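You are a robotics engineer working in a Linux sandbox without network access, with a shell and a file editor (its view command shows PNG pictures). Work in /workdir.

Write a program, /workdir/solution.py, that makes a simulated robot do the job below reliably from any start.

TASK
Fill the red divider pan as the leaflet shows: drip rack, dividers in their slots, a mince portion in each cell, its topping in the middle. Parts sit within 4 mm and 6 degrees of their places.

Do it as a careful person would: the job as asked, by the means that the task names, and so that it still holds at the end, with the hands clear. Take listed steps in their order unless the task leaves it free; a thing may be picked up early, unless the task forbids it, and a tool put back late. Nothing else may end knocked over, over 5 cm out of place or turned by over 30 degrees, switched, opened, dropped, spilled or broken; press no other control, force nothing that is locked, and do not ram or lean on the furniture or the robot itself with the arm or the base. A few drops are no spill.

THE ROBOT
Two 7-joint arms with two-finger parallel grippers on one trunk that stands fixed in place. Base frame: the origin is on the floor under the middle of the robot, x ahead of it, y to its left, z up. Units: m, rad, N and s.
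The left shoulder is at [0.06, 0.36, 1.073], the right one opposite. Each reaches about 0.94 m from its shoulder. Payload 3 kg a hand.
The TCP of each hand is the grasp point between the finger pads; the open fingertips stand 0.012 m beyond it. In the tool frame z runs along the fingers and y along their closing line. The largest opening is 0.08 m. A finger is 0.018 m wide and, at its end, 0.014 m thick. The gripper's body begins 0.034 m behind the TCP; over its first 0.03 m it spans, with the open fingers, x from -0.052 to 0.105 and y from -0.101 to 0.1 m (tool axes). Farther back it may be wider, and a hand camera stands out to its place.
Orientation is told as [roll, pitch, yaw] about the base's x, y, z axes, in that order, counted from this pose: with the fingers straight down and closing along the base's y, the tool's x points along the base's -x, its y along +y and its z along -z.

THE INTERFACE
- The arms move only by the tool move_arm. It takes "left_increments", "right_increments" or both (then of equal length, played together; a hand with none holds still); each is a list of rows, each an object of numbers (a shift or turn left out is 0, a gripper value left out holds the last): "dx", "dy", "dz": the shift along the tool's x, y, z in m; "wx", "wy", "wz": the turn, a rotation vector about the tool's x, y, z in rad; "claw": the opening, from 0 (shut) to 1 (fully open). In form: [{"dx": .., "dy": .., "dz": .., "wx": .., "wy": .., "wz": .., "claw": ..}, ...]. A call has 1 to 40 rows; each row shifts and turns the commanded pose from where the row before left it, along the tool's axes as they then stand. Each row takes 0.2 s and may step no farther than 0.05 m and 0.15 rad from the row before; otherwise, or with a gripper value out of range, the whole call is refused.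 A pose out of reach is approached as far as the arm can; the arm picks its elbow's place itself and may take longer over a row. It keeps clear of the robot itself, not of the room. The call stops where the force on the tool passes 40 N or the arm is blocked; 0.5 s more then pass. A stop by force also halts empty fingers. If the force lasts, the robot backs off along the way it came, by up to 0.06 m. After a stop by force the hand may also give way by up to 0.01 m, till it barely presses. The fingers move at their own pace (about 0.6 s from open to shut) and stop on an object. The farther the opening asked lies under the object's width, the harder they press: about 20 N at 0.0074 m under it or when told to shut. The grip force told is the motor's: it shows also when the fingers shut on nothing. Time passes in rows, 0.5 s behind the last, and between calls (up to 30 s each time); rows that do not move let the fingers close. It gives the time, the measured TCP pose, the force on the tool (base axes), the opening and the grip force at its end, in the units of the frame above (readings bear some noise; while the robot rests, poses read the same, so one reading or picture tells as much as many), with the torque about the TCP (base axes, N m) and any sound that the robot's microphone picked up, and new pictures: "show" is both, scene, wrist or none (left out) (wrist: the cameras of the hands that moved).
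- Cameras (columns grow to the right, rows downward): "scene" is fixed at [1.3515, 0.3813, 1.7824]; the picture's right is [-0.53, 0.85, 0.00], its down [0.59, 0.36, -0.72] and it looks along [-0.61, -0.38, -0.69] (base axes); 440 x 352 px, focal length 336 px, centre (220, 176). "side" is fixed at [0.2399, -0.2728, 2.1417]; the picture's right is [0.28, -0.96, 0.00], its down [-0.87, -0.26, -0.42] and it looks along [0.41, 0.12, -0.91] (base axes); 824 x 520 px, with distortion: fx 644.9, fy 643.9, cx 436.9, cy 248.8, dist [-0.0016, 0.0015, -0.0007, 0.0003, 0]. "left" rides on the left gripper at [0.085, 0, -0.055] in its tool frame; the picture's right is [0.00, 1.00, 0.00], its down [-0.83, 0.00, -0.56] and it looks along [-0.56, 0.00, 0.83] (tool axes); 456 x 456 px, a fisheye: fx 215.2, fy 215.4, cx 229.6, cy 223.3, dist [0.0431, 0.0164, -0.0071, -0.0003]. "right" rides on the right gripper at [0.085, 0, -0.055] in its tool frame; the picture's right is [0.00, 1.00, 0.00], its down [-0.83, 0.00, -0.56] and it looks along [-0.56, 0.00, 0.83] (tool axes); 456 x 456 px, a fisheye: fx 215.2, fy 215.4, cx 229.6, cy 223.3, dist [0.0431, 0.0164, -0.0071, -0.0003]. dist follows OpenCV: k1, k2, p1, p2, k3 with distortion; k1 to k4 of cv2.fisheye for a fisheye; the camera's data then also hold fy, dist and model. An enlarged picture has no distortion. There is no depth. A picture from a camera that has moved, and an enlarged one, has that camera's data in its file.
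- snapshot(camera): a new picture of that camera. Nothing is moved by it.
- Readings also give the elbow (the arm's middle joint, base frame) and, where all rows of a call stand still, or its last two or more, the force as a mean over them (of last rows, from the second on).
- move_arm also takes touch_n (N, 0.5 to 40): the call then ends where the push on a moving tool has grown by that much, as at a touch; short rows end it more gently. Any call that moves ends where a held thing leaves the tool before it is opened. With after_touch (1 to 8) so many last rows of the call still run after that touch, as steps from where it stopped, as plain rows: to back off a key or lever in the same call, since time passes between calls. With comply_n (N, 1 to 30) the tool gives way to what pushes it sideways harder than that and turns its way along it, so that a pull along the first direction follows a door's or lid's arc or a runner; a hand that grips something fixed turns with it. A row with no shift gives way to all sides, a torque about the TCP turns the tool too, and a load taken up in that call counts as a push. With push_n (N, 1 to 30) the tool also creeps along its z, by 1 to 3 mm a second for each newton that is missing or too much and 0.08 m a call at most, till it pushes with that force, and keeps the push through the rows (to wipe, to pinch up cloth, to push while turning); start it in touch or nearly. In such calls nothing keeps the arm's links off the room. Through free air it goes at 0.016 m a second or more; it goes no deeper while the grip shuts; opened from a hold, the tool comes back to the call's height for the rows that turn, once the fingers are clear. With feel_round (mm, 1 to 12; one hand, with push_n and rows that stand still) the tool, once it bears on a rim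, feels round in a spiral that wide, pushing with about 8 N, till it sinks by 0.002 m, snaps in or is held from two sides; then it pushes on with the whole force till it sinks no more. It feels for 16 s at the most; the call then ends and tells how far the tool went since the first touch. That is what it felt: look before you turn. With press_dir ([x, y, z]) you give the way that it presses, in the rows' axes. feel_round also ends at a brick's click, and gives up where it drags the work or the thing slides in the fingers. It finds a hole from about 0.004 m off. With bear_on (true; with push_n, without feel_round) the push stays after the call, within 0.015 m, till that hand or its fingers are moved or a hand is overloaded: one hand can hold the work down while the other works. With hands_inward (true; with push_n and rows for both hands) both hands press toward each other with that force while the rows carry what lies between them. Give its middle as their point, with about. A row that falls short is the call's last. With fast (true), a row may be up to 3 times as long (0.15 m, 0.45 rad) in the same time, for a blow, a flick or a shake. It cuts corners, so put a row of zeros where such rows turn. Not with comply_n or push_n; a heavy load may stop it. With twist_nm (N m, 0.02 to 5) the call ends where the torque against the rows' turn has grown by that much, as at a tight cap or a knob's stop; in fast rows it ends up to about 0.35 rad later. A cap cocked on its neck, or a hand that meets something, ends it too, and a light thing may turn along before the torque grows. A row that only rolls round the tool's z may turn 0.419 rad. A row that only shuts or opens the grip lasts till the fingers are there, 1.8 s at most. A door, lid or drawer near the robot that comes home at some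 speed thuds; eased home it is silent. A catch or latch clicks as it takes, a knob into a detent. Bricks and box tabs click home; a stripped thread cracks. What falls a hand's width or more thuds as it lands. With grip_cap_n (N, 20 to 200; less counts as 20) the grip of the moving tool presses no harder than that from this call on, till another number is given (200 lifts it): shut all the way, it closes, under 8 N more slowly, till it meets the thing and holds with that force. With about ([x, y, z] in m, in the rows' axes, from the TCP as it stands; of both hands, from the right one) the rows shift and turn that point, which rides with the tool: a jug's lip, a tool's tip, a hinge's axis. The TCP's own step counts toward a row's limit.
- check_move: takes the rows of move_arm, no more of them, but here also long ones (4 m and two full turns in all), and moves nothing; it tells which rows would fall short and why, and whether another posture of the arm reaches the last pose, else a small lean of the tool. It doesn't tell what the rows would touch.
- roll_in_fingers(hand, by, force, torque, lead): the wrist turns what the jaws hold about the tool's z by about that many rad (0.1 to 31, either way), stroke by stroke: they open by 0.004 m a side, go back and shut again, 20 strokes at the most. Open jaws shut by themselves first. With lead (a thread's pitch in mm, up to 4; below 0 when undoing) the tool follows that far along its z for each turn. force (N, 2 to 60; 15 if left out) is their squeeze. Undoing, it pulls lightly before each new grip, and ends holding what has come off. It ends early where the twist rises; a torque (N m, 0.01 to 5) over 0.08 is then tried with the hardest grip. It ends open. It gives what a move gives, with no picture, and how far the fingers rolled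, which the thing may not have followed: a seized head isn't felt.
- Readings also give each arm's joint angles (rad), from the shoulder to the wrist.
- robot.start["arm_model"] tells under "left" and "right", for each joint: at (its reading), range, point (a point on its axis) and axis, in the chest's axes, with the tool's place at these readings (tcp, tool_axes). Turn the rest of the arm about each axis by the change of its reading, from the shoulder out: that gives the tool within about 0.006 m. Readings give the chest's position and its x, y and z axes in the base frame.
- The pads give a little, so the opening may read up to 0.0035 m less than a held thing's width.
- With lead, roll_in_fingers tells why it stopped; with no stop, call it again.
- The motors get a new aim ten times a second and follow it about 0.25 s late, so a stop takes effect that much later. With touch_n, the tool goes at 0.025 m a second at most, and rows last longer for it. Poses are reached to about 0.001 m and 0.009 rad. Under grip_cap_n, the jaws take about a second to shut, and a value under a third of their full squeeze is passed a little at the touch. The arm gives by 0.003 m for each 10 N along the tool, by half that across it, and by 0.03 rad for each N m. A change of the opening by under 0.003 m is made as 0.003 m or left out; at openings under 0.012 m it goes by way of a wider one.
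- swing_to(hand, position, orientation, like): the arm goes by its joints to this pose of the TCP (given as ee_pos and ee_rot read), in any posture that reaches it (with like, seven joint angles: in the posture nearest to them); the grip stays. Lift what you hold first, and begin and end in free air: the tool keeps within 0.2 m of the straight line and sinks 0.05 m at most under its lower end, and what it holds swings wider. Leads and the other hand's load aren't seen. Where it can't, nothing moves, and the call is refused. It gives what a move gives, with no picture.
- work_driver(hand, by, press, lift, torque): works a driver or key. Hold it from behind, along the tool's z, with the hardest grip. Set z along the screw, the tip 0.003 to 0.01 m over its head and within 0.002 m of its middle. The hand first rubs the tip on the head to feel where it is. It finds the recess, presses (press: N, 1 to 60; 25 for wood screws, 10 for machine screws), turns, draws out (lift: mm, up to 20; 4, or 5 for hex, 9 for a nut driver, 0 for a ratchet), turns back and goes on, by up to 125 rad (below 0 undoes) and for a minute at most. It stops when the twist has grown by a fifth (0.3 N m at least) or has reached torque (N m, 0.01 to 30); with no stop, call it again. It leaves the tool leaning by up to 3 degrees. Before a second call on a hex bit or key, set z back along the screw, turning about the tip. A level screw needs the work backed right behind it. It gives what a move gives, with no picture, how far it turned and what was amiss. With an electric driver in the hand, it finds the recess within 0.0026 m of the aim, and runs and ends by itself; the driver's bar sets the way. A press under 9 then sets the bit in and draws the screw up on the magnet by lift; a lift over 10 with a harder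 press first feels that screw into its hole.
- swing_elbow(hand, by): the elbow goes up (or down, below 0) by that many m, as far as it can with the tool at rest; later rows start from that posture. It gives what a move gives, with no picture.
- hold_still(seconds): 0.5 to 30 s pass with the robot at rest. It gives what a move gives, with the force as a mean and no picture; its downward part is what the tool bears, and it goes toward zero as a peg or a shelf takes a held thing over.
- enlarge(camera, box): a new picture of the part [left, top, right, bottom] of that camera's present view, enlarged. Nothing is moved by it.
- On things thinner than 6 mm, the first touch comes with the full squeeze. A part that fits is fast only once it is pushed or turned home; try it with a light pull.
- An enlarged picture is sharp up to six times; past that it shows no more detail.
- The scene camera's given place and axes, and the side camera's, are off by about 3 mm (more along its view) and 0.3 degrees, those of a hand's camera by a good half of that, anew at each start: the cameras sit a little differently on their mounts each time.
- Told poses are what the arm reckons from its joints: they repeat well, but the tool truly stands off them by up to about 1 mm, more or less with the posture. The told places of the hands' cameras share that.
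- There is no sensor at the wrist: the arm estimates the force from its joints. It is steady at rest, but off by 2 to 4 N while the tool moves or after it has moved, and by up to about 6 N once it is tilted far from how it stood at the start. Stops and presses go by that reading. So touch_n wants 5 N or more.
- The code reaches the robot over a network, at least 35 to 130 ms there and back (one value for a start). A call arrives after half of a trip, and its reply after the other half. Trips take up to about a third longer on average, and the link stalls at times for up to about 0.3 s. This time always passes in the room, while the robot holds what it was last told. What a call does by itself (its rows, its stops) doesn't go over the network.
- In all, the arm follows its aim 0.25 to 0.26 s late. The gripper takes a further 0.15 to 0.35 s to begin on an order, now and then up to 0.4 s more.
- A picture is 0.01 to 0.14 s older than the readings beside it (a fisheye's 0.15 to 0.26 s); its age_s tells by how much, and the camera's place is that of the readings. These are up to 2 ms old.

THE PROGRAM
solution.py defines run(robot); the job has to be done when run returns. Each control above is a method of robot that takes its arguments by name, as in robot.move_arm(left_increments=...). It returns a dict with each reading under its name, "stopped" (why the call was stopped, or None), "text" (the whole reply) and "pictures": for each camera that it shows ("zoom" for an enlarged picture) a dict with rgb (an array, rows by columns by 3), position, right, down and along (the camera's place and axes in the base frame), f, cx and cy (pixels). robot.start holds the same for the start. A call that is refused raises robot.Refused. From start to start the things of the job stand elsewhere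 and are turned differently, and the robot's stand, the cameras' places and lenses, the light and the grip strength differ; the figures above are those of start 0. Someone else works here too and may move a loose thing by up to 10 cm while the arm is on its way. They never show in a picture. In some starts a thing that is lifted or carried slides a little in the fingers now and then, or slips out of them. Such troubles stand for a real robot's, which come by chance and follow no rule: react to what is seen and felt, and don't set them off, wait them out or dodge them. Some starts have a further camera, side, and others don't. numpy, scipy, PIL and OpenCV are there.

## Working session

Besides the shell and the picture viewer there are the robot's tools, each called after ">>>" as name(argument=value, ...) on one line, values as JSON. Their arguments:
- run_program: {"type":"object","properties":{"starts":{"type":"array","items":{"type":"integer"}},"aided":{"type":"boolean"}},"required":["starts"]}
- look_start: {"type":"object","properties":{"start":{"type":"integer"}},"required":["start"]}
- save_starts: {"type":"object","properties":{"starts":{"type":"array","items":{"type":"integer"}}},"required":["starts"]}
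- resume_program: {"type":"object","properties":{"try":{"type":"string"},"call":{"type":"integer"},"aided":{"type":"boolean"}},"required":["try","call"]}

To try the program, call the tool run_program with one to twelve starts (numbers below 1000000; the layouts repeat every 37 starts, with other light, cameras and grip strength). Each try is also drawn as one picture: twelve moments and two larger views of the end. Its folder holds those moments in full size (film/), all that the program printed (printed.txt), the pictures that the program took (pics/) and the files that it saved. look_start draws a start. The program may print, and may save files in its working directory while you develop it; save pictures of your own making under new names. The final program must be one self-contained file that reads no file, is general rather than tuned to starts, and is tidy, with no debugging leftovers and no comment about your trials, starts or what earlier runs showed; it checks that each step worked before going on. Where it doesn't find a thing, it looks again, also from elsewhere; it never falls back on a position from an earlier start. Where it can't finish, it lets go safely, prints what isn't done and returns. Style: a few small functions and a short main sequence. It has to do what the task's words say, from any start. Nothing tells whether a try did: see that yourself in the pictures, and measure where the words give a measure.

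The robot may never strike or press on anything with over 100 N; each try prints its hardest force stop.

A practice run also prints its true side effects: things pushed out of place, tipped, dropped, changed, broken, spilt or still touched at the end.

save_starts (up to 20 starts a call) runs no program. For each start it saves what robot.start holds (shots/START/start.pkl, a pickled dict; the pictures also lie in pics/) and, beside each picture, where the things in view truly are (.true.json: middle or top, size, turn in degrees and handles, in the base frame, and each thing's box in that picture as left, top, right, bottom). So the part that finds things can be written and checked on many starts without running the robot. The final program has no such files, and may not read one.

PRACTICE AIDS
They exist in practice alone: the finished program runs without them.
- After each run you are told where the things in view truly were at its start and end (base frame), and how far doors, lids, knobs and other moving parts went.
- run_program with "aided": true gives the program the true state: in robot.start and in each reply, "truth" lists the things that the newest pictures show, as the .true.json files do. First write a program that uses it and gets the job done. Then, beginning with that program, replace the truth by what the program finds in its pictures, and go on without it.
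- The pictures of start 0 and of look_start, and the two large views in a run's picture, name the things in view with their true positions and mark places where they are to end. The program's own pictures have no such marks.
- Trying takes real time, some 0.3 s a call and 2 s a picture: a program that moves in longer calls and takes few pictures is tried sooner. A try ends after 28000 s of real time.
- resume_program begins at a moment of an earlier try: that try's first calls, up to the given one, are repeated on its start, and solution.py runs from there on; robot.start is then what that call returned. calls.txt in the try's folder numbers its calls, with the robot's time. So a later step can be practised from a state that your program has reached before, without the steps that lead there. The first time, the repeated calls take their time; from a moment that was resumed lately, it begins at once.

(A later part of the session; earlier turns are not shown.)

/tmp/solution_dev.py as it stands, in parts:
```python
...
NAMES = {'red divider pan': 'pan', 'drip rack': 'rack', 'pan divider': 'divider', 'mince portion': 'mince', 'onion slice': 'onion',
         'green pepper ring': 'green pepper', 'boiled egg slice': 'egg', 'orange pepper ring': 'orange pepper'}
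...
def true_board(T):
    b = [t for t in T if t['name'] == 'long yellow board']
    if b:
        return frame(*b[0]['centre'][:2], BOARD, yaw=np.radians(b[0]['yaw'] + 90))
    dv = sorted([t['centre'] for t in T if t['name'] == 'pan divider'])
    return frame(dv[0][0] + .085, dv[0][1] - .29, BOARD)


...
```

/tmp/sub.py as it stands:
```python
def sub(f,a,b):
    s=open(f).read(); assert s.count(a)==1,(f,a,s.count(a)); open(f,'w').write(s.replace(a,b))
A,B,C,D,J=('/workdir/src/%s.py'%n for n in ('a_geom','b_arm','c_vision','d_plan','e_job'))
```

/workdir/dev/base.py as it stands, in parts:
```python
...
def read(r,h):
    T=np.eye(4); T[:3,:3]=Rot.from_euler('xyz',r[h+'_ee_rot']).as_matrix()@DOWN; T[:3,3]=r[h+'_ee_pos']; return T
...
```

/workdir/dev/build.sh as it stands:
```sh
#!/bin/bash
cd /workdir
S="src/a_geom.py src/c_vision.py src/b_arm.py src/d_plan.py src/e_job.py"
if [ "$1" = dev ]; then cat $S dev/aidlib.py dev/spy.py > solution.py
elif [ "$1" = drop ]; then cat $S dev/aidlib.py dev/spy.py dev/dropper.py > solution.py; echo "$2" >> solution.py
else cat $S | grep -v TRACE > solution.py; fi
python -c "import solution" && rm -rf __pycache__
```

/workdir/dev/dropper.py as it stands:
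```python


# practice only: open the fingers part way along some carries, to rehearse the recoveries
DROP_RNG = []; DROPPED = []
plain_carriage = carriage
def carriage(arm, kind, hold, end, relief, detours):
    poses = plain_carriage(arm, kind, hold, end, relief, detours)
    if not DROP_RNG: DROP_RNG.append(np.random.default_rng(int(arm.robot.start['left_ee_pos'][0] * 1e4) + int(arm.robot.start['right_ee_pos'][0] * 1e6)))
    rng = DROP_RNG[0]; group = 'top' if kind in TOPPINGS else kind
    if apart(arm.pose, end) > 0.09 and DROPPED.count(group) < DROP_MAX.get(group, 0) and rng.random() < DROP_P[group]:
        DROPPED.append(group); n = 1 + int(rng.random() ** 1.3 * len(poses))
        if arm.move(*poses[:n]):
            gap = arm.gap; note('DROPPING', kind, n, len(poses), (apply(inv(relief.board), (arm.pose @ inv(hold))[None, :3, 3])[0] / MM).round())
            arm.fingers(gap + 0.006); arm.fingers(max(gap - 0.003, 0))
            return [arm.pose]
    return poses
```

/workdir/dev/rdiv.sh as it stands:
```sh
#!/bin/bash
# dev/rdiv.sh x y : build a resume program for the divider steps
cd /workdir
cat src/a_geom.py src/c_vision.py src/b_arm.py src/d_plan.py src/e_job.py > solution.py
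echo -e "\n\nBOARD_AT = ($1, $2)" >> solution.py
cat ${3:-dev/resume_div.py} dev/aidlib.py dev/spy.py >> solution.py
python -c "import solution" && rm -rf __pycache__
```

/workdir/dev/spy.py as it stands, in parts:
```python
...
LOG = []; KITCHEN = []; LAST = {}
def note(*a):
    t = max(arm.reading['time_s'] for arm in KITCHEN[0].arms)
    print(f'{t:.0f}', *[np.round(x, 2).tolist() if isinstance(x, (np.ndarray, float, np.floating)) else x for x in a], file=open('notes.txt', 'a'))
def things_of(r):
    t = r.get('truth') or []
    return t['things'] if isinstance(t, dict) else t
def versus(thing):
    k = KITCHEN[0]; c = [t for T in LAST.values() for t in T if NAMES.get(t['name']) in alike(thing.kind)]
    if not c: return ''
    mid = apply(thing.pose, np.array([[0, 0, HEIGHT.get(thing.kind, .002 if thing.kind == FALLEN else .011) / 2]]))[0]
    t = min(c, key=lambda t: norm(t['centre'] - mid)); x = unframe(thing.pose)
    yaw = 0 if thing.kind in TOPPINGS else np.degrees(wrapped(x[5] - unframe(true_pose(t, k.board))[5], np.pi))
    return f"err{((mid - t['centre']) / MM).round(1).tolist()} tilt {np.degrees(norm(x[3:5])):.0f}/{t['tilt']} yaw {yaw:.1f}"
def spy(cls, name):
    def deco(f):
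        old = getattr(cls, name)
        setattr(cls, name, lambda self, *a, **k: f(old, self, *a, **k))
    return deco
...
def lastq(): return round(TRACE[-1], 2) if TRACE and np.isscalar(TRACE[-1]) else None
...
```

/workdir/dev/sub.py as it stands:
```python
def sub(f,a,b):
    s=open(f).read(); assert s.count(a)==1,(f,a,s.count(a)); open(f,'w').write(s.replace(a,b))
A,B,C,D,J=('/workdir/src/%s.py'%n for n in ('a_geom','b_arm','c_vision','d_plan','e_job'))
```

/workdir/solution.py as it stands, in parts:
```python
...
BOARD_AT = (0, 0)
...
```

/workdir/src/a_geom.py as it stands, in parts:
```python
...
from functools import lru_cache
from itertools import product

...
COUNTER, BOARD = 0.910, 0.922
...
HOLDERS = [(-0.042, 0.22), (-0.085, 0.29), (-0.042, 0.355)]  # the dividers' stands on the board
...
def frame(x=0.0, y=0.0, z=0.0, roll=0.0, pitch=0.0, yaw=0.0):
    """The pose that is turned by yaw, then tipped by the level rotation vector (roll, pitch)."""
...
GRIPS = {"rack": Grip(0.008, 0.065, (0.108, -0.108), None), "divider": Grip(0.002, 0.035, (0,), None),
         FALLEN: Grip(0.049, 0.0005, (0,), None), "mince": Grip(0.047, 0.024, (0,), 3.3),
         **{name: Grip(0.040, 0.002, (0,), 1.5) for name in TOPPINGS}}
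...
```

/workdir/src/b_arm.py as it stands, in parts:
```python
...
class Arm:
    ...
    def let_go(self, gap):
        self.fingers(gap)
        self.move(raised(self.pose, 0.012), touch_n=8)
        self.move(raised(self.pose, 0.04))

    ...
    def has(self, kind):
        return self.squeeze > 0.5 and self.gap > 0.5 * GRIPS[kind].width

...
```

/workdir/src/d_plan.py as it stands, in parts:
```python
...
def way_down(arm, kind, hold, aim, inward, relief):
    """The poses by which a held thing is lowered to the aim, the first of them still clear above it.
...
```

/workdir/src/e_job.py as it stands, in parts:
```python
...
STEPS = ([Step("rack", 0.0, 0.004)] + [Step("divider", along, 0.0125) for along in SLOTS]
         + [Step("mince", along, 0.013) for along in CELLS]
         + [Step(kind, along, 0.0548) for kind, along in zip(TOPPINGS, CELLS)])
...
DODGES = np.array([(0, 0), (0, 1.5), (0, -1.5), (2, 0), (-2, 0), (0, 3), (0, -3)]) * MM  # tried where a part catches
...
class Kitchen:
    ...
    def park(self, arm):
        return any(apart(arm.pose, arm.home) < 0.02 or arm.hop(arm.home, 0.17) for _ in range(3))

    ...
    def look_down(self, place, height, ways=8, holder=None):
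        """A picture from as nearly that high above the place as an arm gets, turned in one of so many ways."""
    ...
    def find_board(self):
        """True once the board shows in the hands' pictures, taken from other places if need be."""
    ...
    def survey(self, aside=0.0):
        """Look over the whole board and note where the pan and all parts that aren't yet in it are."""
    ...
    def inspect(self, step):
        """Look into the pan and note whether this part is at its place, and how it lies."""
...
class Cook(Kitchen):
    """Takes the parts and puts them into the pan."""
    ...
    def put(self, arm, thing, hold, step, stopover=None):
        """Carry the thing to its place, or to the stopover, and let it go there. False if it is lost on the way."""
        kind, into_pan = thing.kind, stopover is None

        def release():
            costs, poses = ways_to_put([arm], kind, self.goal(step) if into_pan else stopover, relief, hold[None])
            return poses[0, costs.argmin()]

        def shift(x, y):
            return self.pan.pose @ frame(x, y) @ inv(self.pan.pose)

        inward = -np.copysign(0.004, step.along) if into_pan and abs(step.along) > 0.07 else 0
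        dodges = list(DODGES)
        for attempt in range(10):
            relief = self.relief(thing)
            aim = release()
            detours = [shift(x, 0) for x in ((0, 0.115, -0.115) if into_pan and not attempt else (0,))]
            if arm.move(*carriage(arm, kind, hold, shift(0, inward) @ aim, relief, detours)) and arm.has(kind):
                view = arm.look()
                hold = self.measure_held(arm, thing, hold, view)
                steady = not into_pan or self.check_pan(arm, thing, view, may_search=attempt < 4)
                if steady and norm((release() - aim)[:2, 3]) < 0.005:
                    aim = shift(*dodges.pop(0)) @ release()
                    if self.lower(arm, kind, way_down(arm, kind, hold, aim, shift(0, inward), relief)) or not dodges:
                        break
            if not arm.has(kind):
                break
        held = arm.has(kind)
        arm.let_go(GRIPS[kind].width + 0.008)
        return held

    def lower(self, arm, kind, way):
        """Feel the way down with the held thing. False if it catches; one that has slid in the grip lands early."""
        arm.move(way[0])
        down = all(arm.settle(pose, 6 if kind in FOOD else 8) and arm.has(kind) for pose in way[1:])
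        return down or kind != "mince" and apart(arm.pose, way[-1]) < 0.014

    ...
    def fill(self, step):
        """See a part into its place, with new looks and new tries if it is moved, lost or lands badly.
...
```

```bash
cd /workdir; for f in runs/0{18,19,21,23}_*/notes.txt; do awk -v f=$f '/pinch/{n=0} /BLOCKED/{n++; if(n>=3)print f,n,$3}' $f; done | tail -20; python - <<'E'
exec(open('dev/sub.py').read())
sub(J,'''        """Carry the thing to its place, or to the stopover, and let it go there. False if it is lost on the way."""
        kind, into_pan = thing.kind, stopover is None
''','''        """Carry the thing to its place, or to the stopover, and let it go there. False if it doesn't get there.

        One that won't go into the pan is taken back to where it came from.
        """
        kind, origin, into_pan = thing.kind, thing.pose, stopover is None
''')
sub(J,'''        dodges = list(DODGES)
        for attempt in range(10):''','''        dodges = cycle(DODGES)
        for attempt in range(8):''')
sub(J,'''                    aim = shift(*dodges.pop(0)) @ release()
                    if self.lower(arm, kind, way_down(arm, kind, hold, aim, shift(0, inward), relief)) or not dodges:
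                        break
            if not arm.has(kind):
                break
        held = arm.has(kind)
        arm.let_go(GRIPS[kind].width + 0.008)
        return held
''','''                    aim = shift(*next(dodges)) @ release()
                    down = self.lower(arm, kind, way_down(arm, kind, hold, aim, shift(0, inward), relief))
            if down or not arm.has(kind):
                break
        held = arm.has(kind)
        if held and into_pan and not down:
            self.put(arm, thing, hold, step, origin)
        else:
            arm.let_go(GRIPS[kind].width + 0.008)
        return held and down
''')
sub(J,"dodges = cycle(DODGES)","dodges, down = cycle(DODGES), False")
sub(A,"from itertools import product","from itertools import cycle, product")
E
cat > dev/resume_div.py <<'E'
def run(robot):
    cook = Cook(robot); cook.now = 'divider'
    cook.board = frame(*BOARD_AT, BOARD) if BOARD_AT[0] else None
    if not cook.board is not None: cook.find_board()
    cook.look_down(cook.board @ frame(0, .25), .3)
    T = things_of(cook.busy.reading); cook.board = true_board(T)
    cook.stocked = [h for h in HOLDERS if any(NAMES.get(t['name']) == 'divider' and norm((cook.board @ frame(*h, .0245))[:3, 3] - t['centre']) < .005 for t in T)]
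    hunt = cook.hunt; cook.hunt = lambda views: None
    cook.survey()
    for step in STEPS[:4]:
        cook.inspect(step)
    cook.hunt = hunt
    cook.survey()
    for step in STEPS[1:4]:
        note('FILL', step.along, cook.fill(step))
    for arm in cook.arms: cook.park(arm)
E
cat >> dev/spy.py <<'E'
@spy(Kitchen, 'hunt')
def _(old, self, views):
    n = len(self.loose); old(self, views); note('HUNT', len(LOG) - 1, lastq(), *[(t.kind, versus(t)) for t in self.loose[n:]])
E
dev/rdiv.sh .765 .06
```

```text
runs/021_start57/notes.txt 5 mince
runs/021_start61/notes.txt 3 divider
runs/021_start61/notes.txt 4 divider
runs/021_start61/notes.txt 5 divider
runs/021_start61/notes.txt 6 divider
runs/021_start61/notes.txt 7 divider
runs/021_start62/notes.txt 3 divider
runs/021_start62/notes.txt 4 divider
runs/021_start62/notes.txt 5 divider
runs/021_start62/notes.txt 6 divider
runs/021_start62/notes.txt 7 divider
runs/021_start63/notes.txt 3 divider
runs/021_start63/notes.txt 4 divider
runs/021_start63/notes.txt 5 divider
runs/021_start63/notes.txt 6 divider
runs/021_start63/notes.txt 7 divider
runs/021_start64/notes.txt 3 divider
runs/021_start64/notes.txt 4 divider
runs/021_start64/notes.txt 3 divider
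runs/021_start64/notes.txt 4 divider
```

>>> resume_program(try="032_start77", call=68, aided=true)

```text
start 77: the program ran to its end; ended at 416 s after 90 calls; force stops 0; side effects: none; picture: runs/037_start77/film.png
truly, at the start (base frame, m): red divider pan middle [0.79, 0.085, 0.953], turned -90.0 degrees; drip rack middle [0.845, 0.45, 0.96], turned -108.0 degrees; pan divider middle [0.723, 0.415, 0.946], turned -90.0 degrees; pan divider middle [0.723, 0.28, 0.946], turned -90.0 degrees; pan divider middle [0.68, 0.35, 0.946], turned -90.0 degrees; mince portion middle [0.896, -0.087, 0.937], turned -9.0 degrees; onion slice middle [0.669, -0.284, 0.927], turned -14.0 degrees; mince portion middle [0.815, -0.178, 0.943], turned -93.0 degrees; green pepper ring middle [0.705, -0.102, 0.927], turned -90.0 degrees; mince portion middle [0.848, -0.28, 0.943], turned 34.0 degrees; boiled egg slice middle [0.642, -0.084, 0.923], turned 9.0 degrees; mince portion middle [0.674, -0.382, 0.937], turned 82.0 degrees; orange pepper ring middle [0.676, -0.168, 0.927], turned 20.0 degrees; long yellow board middle [0.765, 0.06, 0.922], turned -90.0 degrees; trivet middle [0.725, -0.53, 0.919], turned -85.0 degrees
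truly, at the end (base frame, m): red divider pan middle [0.788, 0.08, 0.953], turned -90.0 degrees; drip rack middle [0.787, 0.079, 0.968], turned 90.0 degrees; pan divider middle [0.789, 0.025, 0.959], turned 0.0 degrees; pan divider middle [0.788, 0.134, 0.959], turned 0.0 degrees; pan divider middle [0.789, 0.08, 0.959], turned 0.0 degrees; mince portion middle [0.896, -0.087, 0.937], turned -9.0 degrees; onion slice middle [0.669, -0.284, 0.927], turned -14.0 degrees; mince portion middle [0.815, -0.178, 0.943], turned -93.0 degrees; green pepper ring middle [0.705, -0.102, 0.927], turned -90.0 degrees; mince portion middle [0.848, -0.28, 0.943], turned 34.0 degrees; boiled egg slice middle [0.642, -0.084, 0.923], turned 9.0 degrees; mince portion middle [0.674, -0.382, 0.937], turned 82.0 degrees; orange pepper ring middle [0.676, -0.168, 0.927], turned 20.0 degrees
```

```bash
cd /workdir; cut -c1-150 runs/037_start77/notes.txt | sed -n 1,22p; dev/rdiv.sh .565 .06
```

```text
195 HOP True left [-1.33, 0.478, 1.497, 1.838, -0.606, 1.016, -2.794]
218 SURVEY 4 missing ['rack', 'divider', 'divider', 'divider']
238 PUT 5 rack 0 0.89 [-0.6, -0.7, -0.7] [-0.0, 0.0, -0.0] true [-1.0, -1.0, 0.0] 0 0
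241 BAD 6 divider 54 0.18 unseen true [-85.0, 92.5, -13.0] 0 30
245 BAD 7 divider 0 0.17 unseen true [-85.0, 147.0, -13.0] 0 30
248 BAD 8 divider -54 0.15 unseen true [-85.0, 201.5, -13.0] 0 30
299 HUNT 14 0.68 ('divider', 'err[0.6, 0.2, 0.1] tilt 1/0 yaw 1.2')
299 SURVEY 14 missing []
306 pre 15 divider 0.65 err[-0.3, -0.1, 0.2] tilt 1/0 yaw 0.3
310 pinch left 1.5 38.2 lean [-9.0, -6.0, -60.0]
316 held 16 None [0.0, -0.0, -0.0] [-0.0, -0.0, -0.0] err[0.8, 0.4, 0.0] tilt 0/1 yaw -0.2
316 pan True 0.66 [-0.71, -0.2] err[-0.1, -0.3, 0.0] tilt 0/0 yaw 0.0
335 PUT 17 divider 54 0.93 [1.0, 0.2, -0.7] [-0.0, -0.0, -0.0] true [1.0, -1.5, 0.0] 0 0
335 FILL 0.05 True
341 pre 18 divider 0.76 err[-0.6, 1.9, 0.6] tilt 0/0 yaw 0.1
345 pinch left 1.5 38.0 lean [-10.0, -0.0, -90.0]
354 held 19 None [-0.0, 0.0, 0.0] [0.0, 0.0, 0.0] err[-0.6, 1.1, 0.1] tilt 0/0 yaw 0.6
354 pan True 0.7 [-1.0, -0.95] err[0.3, -1.2, 0.0] tilt 0/0 yaw 0.3
372 PUT 20 divider 0 0.93 [1.0, 0.3, -0.2] [0.0, -0.0, -0.0] true [1.0, -1.0, 0.0] 0 0
372 FILL 0.0 True
378 pre 21 divider 0.7 err[-0.8, 2.7, 0.2] tilt 0/0 yaw 0.4
382 pinch left 1.5 38.3 lean [-10.0, 0.0, -90.0]
```

>>> resume_program(try="032_start78", call=66, aided=true)

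```text
start 78: the program ran to its end; ended at 356 s after 85 calls; force stops 0; side effects: none; picture: runs/038_start78/film.png
truly, at the start (base frame, m): red divider pan middle [0.566, 0.032, 0.953], turned 178.0 degrees; drip rack middle [0.615, 0.36, 0.964], turned -90.0 degrees; pan divider middle [0.523, 0.415, 0.946], turned -90.0 degrees; pan divider middle [0.523, 0.28, 0.946], turned -90.0 degrees; pan divider middle [0.48, 0.35, 0.946], turned -90.0 degrees; mince portion middle [0.615, -0.102, 0.943], turned -88.0 degrees; onion slice middle [0.505, -0.254, 0.927], turned -90.0 degrees; mince portion middle [0.56, -0.18, 0.943], turned 107.0 degrees; green pepper ring middle [0.486, -0.068, 0.927], turned 12.0 degrees; mince portion middle [0.615, -0.254, 0.943], turned -89.0 degrees; boiled egg slice middle [0.461, -0.33, 0.927], turned 38.0 degrees; mince portion middle [0.615, -0.33, 0.943], turned -91.0 degrees; orange pepper ring middle [0.44, -0.199, 0.922], turned -82.0 degrees; long yellow board middle [0.565, 0.06, 0.922], turned -90.0 degrees; trivet middle [0.525, -0.53, 0.919], turned -85.0 degrees; loaf tin middle [0.874, 0.07, 0.948], turned -118.0 degrees
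truly, at the end (base frame, m): red divider pan middle [0.564, 0.023, 0.953], turned 178.0 degrees; drip rack middle [0.565, 0.022, 0.968], turned 179.0 degrees; pan divider middle [0.619, 0.023, 0.959], turned -91.0 degrees; pan divider middle [0.51, 0.025, 0.959], turned -92.0 degrees; pan divider middle [0.564, 0.024, 0.959], turned -92.0 degrees; mince portion middle [0.615, -0.102, 0.943], turned -88.0 degrees; onion slice middle [0.505, -0.254, 0.927], turned -90.0 degrees; mince portion middle [0.56, -0.18, 0.943], turned 107.0 degrees; green pepper ring middle [0.486, -0.068, 0.927], turned 12.0 degrees; mince portion middle [0.615, -0.254, 0.943], turned -89.0 degrees; boiled egg slice middle [0.461, -0.33, 0.927], turned 38.0 degrees; mince portion middle [0.615, -0.33, 0.943], turned -91.0 degrees; orange pepper ring middle [0.44, -0.199, 0.922], turned -82.0 degrees; trivet middle [0.525, -0.53, 0.919], turned -85.0 degrees
```

```bash
cd /workdir; dev/rdiv.sh .715 .16
```

```text
(no output)
```

>>> resume_program(try="032_start79", call=59, aided=true)

```text
start 79: the program ran to its end; ended at 342 s after 85 calls; force stops 0; side effects: none; picture: runs/039_start79/film.png
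truly, at the start (base frame, m): red divider pan middle [0.74, 0.185, 0.953], turned -90.0 degrees; drip rack middle [0.765, 0.46, 0.964], turned -90.0 degrees; pan divider middle [0.673, 0.515, 0.946], turned -90.0 degrees; pan divider middle [0.673, 0.38, 0.946], turned -90.0 degrees; pan divider middle [0.63, 0.45, 0.946], turned -90.0 degrees; mince portion middle [0.765, -0.002, 0.943], turned -88.0 degrees; onion slice middle [0.594, -0.173, 0.923], turned 32.0 degrees; mince portion middle [0.765, -0.078, 0.943], turned -93.0 degrees; green pepper ring middle [0.643, 0.116, 0.927], turned 155.0 degrees; mince portion middle [0.765, -0.154, 0.943], turned -89.0 degrees; boiled egg slice middle [0.638, -0.241, 0.927], turned -5.0 degrees; mince portion middle [0.765, -0.23, 0.943], turned -91.0 degrees; orange pepper ring middle [0.629, -0.058, 0.927], turned 16.0 degrees; long yellow board middle [0.715, 0.16, 0.922], turned -90.0 degrees
truly, at the end (base frame, m): red divider pan middle [0.734, 0.185, 0.953], turned -93.0 degrees; drip rack middle [0.734, 0.185, 0.968], turned -92.0 degrees; pan divider middle [0.732, 0.131, 0.959], turned -3.0 degrees; pan divider middle [0.737, 0.239, 0.959], turned -3.0 degrees; pan divider middle [0.734, 0.185, 0.959], turned -2.0 degrees; mince portion middle [0.765, -0.002, 0.943], turned -88.0 degrees; onion slice middle [0.594, -0.173, 0.923], turned 32.0 degrees; mince portion middle [0.765, -0.078, 0.943], turned -93.0 degrees; green pepper ring middle [0.643, 0.116, 0.927], turned 155.0 degrees; mince portion middle [0.765, -0.154, 0.943], turned -89.0 degrees; boiled egg slice middle [0.638, -0.241, 0.927], turned -5.0 degrees; mince portion middle [0.765, -0.23, 0.943], turned -91.0 degrees; orange pepper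 ring middle [0.629, -0.058, 0.927], turned 16.0 degrees; trivet middle [0.675, -0.43, 0.919], turned -85.0 degrees
```

```bash
cd /workdir; dev/rdiv.sh .598 .033
```

```text
(no output)
```

>>> resume_program(try="032_start80", call=43, aided=true)

```text
start 80: the program ran to its end; ended at 656 s after 201 calls; force stops 0; side effects: none; picture: runs/040_start80/film.png
truly, at the start (base frame, m): red divider pan middle [0.623, 0.058, 0.953], turned -90.0 degrees; drip rack middle [0.65, 0.333, 0.964], turned -90.0 degrees; pan divider middle [0.558, 0.388, 0.946], turned -90.0 degrees; pan divider middle [0.558, 0.253, 0.946], turned -90.0 degrees; pan divider middle [0.515, 0.324, 0.946], turned -90.0 degrees; mince portion middle [0.518, -0.173, 0.943], turned -131.0 degrees; onion slice middle [0.681, -0.126, 0.927], turned 140.0 degrees; mince portion middle [0.688, -0.205, 0.943], turned 101.0 degrees; green pepper ring middle [0.498, 0.057, 0.927], turned -2.0 degrees; mince portion middle [0.646, -0.281, 0.943], turned -89.0 degrees; boiled egg slice middle [0.512, -0.365, 0.927], turned 30.0 degrees; mince portion middle [0.646, -0.357, 0.943], turned -91.0 degrees; orange pepper ring middle [0.497, -0.087, 0.927], turned 115.0 degrees; long yellow board middle [0.598, 0.033, 0.922], turned -90.0 degrees
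truly, at the end (base frame, m): red divider pan middle [0.631, 0.058, 0.953], turned -91.0 degrees; drip rack middle [0.632, 0.058, 0.968], turned -91.0 degrees; pan divider middle [0.63, 0.057, 0.959], turned -1.0 degrees; pan divider middle [0.537, 0.09, 0.923], turned -76.0 degrees; pan divider middle [0.631, 0.112, 0.959], turned -1.0 degrees; mince portion middle [0.518, -0.173, 0.943], turned -131.0 degrees; onion slice middle [0.681, -0.126, 0.927], turned 140.0 degrees; mince portion middle [0.688, -0.206, 0.943], turned 101.0 degrees; green pepper ring middle [0.497, 0.056, 0.927], turned -3.0 degrees; mince portion middle [0.646, -0.281, 0.943], turned -89.0 degrees; boiled egg slice middle [0.512, -0.365, 0.927], turned 30.0 degrees; mince portion middle [0.646, -0.357, 0.943], turned -91.0 degrees; orange pepper ring middle [0.497, -0.087, 0.927], turned 115.0 degrees; trivet middle [0.575, -0.58, 0.919], turned -85.0 degrees
```

```bash
cd /workdir; for r in 038_start78 039_start79; do grep -v "^[0-9]* pan\|FILL\|HOP" runs/$r/notes.txt | cut -c1-130 | sed -n '6,40p'; echo; done; grep -v "^[0-9]* pan\|FILL\|HOP" runs/040_start80/notes.txt | cut -c1-130 | sed -n '6,70p'
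```

```text
216 BAD 8 divider -54 0.19 unseen true [222.3, 107.3, -1.0] 0 2
260 HUNT 14 0.71 ('divider', 'err[0.1, 1.9, -0.1] tilt 0/0 yaw -1.3')
260 SURVEY 14 missing []
260    orange pepper err[1.0, -0.3, -3.6] tilt 32/21 yaw 0.0
268 pre 15 divider 0.7 err[-0.3, 1.7, -0.1] tilt 1/0 yaw -0.3
272 pinch left 1.8 33.8 lean [0.0, -0.0, -90.0]
277 held 16 None [0.0, -0.0, 0.0] [-0.0, 0.0, 0.0] err[-0.1, 1.9, -1.2] tilt 0/0 yaw -0.0
291 PUT 17 divider 54 0.92 [0.7, 0.1, -0.1] [0.0, 0.0, -1.0] true [1.0, 0.5, 0.0] 0 -1
297 pre 18 divider 0.74 err[-0.5, 1.6, 0.4] tilt 0/0 yaw -0.3
300 pinch left 1.8 34.0 lean [-0.0, -0.0, -90.0]
307 held 19 None [-0.0, 0.0, -0.0] [0.0, 0.0, -0.0] err[-0.1, 1.6, -0.9] tilt 0/0 yaw 0.3
320 PUT 20 divider 0 0.89 [0.0, 0.1, 1.2] [0.0, 0.0, -0.0] true [1.0, 1.0, 0.0] 0 0
326 pre 21 divider 0.76 err[-1.0, 1.0, 0.4] tilt 0/0 yaw -0.1
330 pinch left 1.8 34.1 lean [-0.0, 0.0, -90.0]
337 held 22 None [0.0, 0.0, 0.0] [0.0, -0.0, 0.0] err[-0.0, 1.2, -0.6] tilt 0/0 yaw 0.2
351 PUT 23 divider -54 0.91 [0.5, 0.2, -1.2] [-0.0, -0.0, 0.0] true [1.9, -0.5, 0.0] 0 1
356 cpu 39.26 212

233 HUNT 14 0.58 ('divider', 'err[0.8, -0.5, 1.2] tilt 1/0 yaw 0.1')
233 SURVEY 14 missing []
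239 pre 15 divider 0.71 err[1.1, 0.1, 1.2] tilt 1/0 yaw 0.3
243 pinch left 1.9 27.2 lean [-1.0, -0.0, -85.0]
251 held 16 None [0.0, -0.0, 0.0] [-0.0, 0.0, -0.0] err[-0.4, -0.2, 4.5] tilt 0/0 yaw 0.0
259 STOP  the force on the tool changed by  [739.8, 186.2, 986.6] 1.7 27.6
260 STOP  the force on the tool changed by  [740.2, 186.0, 986.6] 1.7 27.0
272 PUT 17 divider 0 0.92 [0.1, 0.5, 0.4] [0.0, -0.0, 0.0] true [1.0, 0.0, 0.0] 0 0
278 pre 18 divider 0.72 err[0.6, 0.9, 0.1] tilt 0/0 yaw 0.2
282 pinch left 1.9 26.8 lean [-0.0, 0.0, -90.0]
289 held 19 None [-0.0, -0.0, 0.0] [-0.0, 0.0, 0.0] err[-0.9, -0.4, 1.9] tilt 0/0 yaw -0.4
294 STOP  the force on the tool changed by  [734.0, 132.7, 1028.2] 1.7 26.8
294 BLOCKED divider [-6.52, 0.08, 46.2]
297 held 20 None [-0.0, 0.0, -0.0] [0.0, 0.0, -0.0] err[-1.9, 0.3, 2.5] tilt 1/4 yaw -0.5
297 PAN True 0.79 [-3.85, 0.34] err[1.0, 1.5, 0.0] tilt 0/0 yaw 0.1
301 held 21 None [0.0, -0.0, -0.0] [-0.0, -0.0, 0.0] err[-2.2, -0.5, 2.1] tilt 0/3 yaw 0.1
306 STOP  the force on the tool changed by  [728.3, 134.4, 1027.1] 1.7 27.2
306 BLOCKED divider [-6.48, 0.32, 45.1]
309 held 22 None [-0.0, -0.0, 0.0] [-0.0, 0.0, -0.0] err[-2.4, 0.5, 2.2] tilt 0/4 yaw -0.0
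309 PAN True 0.78 [-3.04, -0.58] err[0.6, 0.5, 0.0] tilt 0/0 yaw -0.2
328 PUT 23 divider -54 0.93 [-0.4, 0.0, -0.5] [-0.0, 0.0, -0.0] true [0.8, 0.5, 0.0] 0 0
342 cpu 38.9 206

210 pre 14 fallen divider 0.63 err[-0.4, 1.1, 0.0] tilt 0/90 yaw 0.9
210 HUNT 14 0.63 ('fallen divider', 'err[-0.4, 1.1, 0.0] tilt 0/90 yaw 0.9')
210 SURVEY 14 missing []
210    fallen divider err[-0.4, 1.1, 0.0] tilt 0/90 yaw 0.9
215 pre 15 divider 0.58 err[-0.2, 0.6, 0.5] tilt 0/0 yaw -1.0
218 pinch left 1.9 26.1 lean [0.0, 0.0, -91.0]
227 held 16 None [0.0, 0.0, 0.0] [-0.0, -0.0, -0.0] err[-0.9, 0.7, -0.6] tilt 0/0 yaw -0.5
241 PUT 17 divider 54 0.93 [0.4, -0.1, -0.1] [0.0, -0.0, 0.0] true [-1.0, 0.5, 0.0] 0 0
247 pre 18 divider 0.68 err[0.1, 1.9, 0.2] tilt 0/0 yaw 0.0
251 pinch left 1.9 26.4 lean [-0.0, 0.0, -90.0]
258 held 19 None [-0.0, -0.0, -0.0] [0.0, -0.0, -0.0] err[-1.7, 0.5, 3.5] tilt 0/1 yaw 0.0
272 PUT 20 divider 0 0.93 [-0.7, -0.1, -1.0] [0.0, 0.0, 1.0] true [-1.0, -1.0, 0.0] 0 0
277 pre 21 fallen divider 0.7 err[0.2, -0.2, 0.0] tilt 0/90 yaw 0.7
277 SLIDE fallen divider [24.0, -41.57]
308 pre 24 fallen divider 0.77 err[-0.4, 0.3, 0.0] tilt 0/90 yaw 0.9
308 HUNT 24 0.77 ('fallen divider', 'err[-0.4, 0.3, 0.0] tilt 0/90 yaw 0.9')
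312 pre 25 fallen divider 0.82 err[0.2, -1.0, 0.0] tilt 0/90 yaw 0.6
312 SLIDE fallen divider [0.0, -48.0]
344 pre 28 fallen divider 0.75 err[-0.5, -1.1, 0.0] tilt 0/90 yaw 0.5
344 HUNT 28 0.75 ('fallen divider', 'err[-0.5, -1.1, 0.0] tilt 0/90 yaw 0.5')
348 pre 29 fallen divider 0.83 err[-0.1, -1.8, 0.0] tilt 0/90 yaw 0.9
348 SLIDE fallen divider [0.0, 48.0]
384 pre 32 fallen divider 0.78 err[-0.4, 0.3, 0.0] tilt 0/90 yaw 0.9
384 HUNT 32 0.78 ('fallen divider', 'err[-0.4, 0.3, 0.0] tilt 0/90 yaw 0.9')
387 pre 33 fallen divider 0.92 err[0.2, -1.5, 0.0] tilt 0/90 yaw 0.7
387 SLIDE fallen divider [0.0, -48.0]
420 pre 36 fallen divider 0.76 err[0.5, -0.1, 0.0] tilt 0/90 yaw 0.1
420 HUNT 36 0.76 ('fallen divider', 'err[0.5, -0.1, 0.0] tilt 0/90 yaw 0.1')
424 pre 37 fallen divider 0.88 err[0.5, -1.4, 0.0] tilt 0/90 yaw 0.0
424 SLIDE fallen divider [0.0, 48.0]
457 pre 40 fallen divider 0.79 err[0.1, 0.1, 0.0] tilt 0/90 yaw 0.3
457 HUNT 40 0.79 ('fallen divider', 'err[0.1, 0.1, 0.0] tilt 0/90 yaw 0.3')
461 pre 41 fallen divider 0.91 err[-0.1, -1.5, 0.0] tilt 0/90 yaw -0.1
461 SLIDE fallen divider [0.0, -48.0]
492 pre 44 fallen divider 0.76 err[0.2, 0.0, 0.0] tilt 0/90 yaw -0.0
492 HUNT 44 0.76 ('fallen divider', 'err[0.2, 0.0, 0.0] tilt 0/90 yaw -0.0')
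496 pre 45 fallen divider 0.88 err[0.4, -1.0, 0.0] tilt 0/90 yaw 0.0
496 SLIDE fallen divider [0.0, 48.0]
527 pre 48 fallen divider 0.78 err[0.2, -0.1, 0.0] tilt 0/90 yaw 0.3
527 HUNT 48 0.78 ('fallen divider', 'err[0.2, -0.1, 0.0] tilt 0/90 yaw 0.3')
530 pre 49 fallen divider 0.89 err[-0.3, -1.2, 0.0] tilt 0/90 yaw 0.4
530 SLIDE fallen divider [0.0, -78.0]
566 pre 52 fallen divider 0.74 err[0.0, -0.1, 0.0] tilt 0/90 yaw 0.5
566 HUNT 52 0.74 ('fallen divider', 'err[0.0, -0.1, 0.0] tilt 0/90 yaw 0.5')
570 pre 53 fallen divider 0.9 err[0.1, -1.0, 0.0] tilt 0/90 yaw 0.3
570 SLIDE fallen divider [0.0, 48.0]
601 pre 56 fallen divider 0.73 err[-0.2, -0.3, 0.0] tilt 0/90 yaw 0.7
601 HUNT 56 0.73 ('fallen divider', 'err[-0.2, -0.3, 0.0] tilt 0/90 yaw 0.7')
605 pre 57 fallen divider 0.89 err[0.0, -1.7, 0.0] tilt 0/90 yaw 0.4
605 SLIDE fallen divider [0.0, -48.0]
648 pre 60 fallen divider 0.69 err[-0.5, 0.6, 0.0] tilt 0/90 yaw -0.0
648 HUNT 60 0.69 ('fallen divider', 'err[-0.5, 0.6, 0.0] tilt 0/90 yaw -0.0')
656 cpu 116.18 203
```

```bash
cd /workdir; dev/build.sh dev; wc -l solution.py
```

```text
1346 solution.py
```

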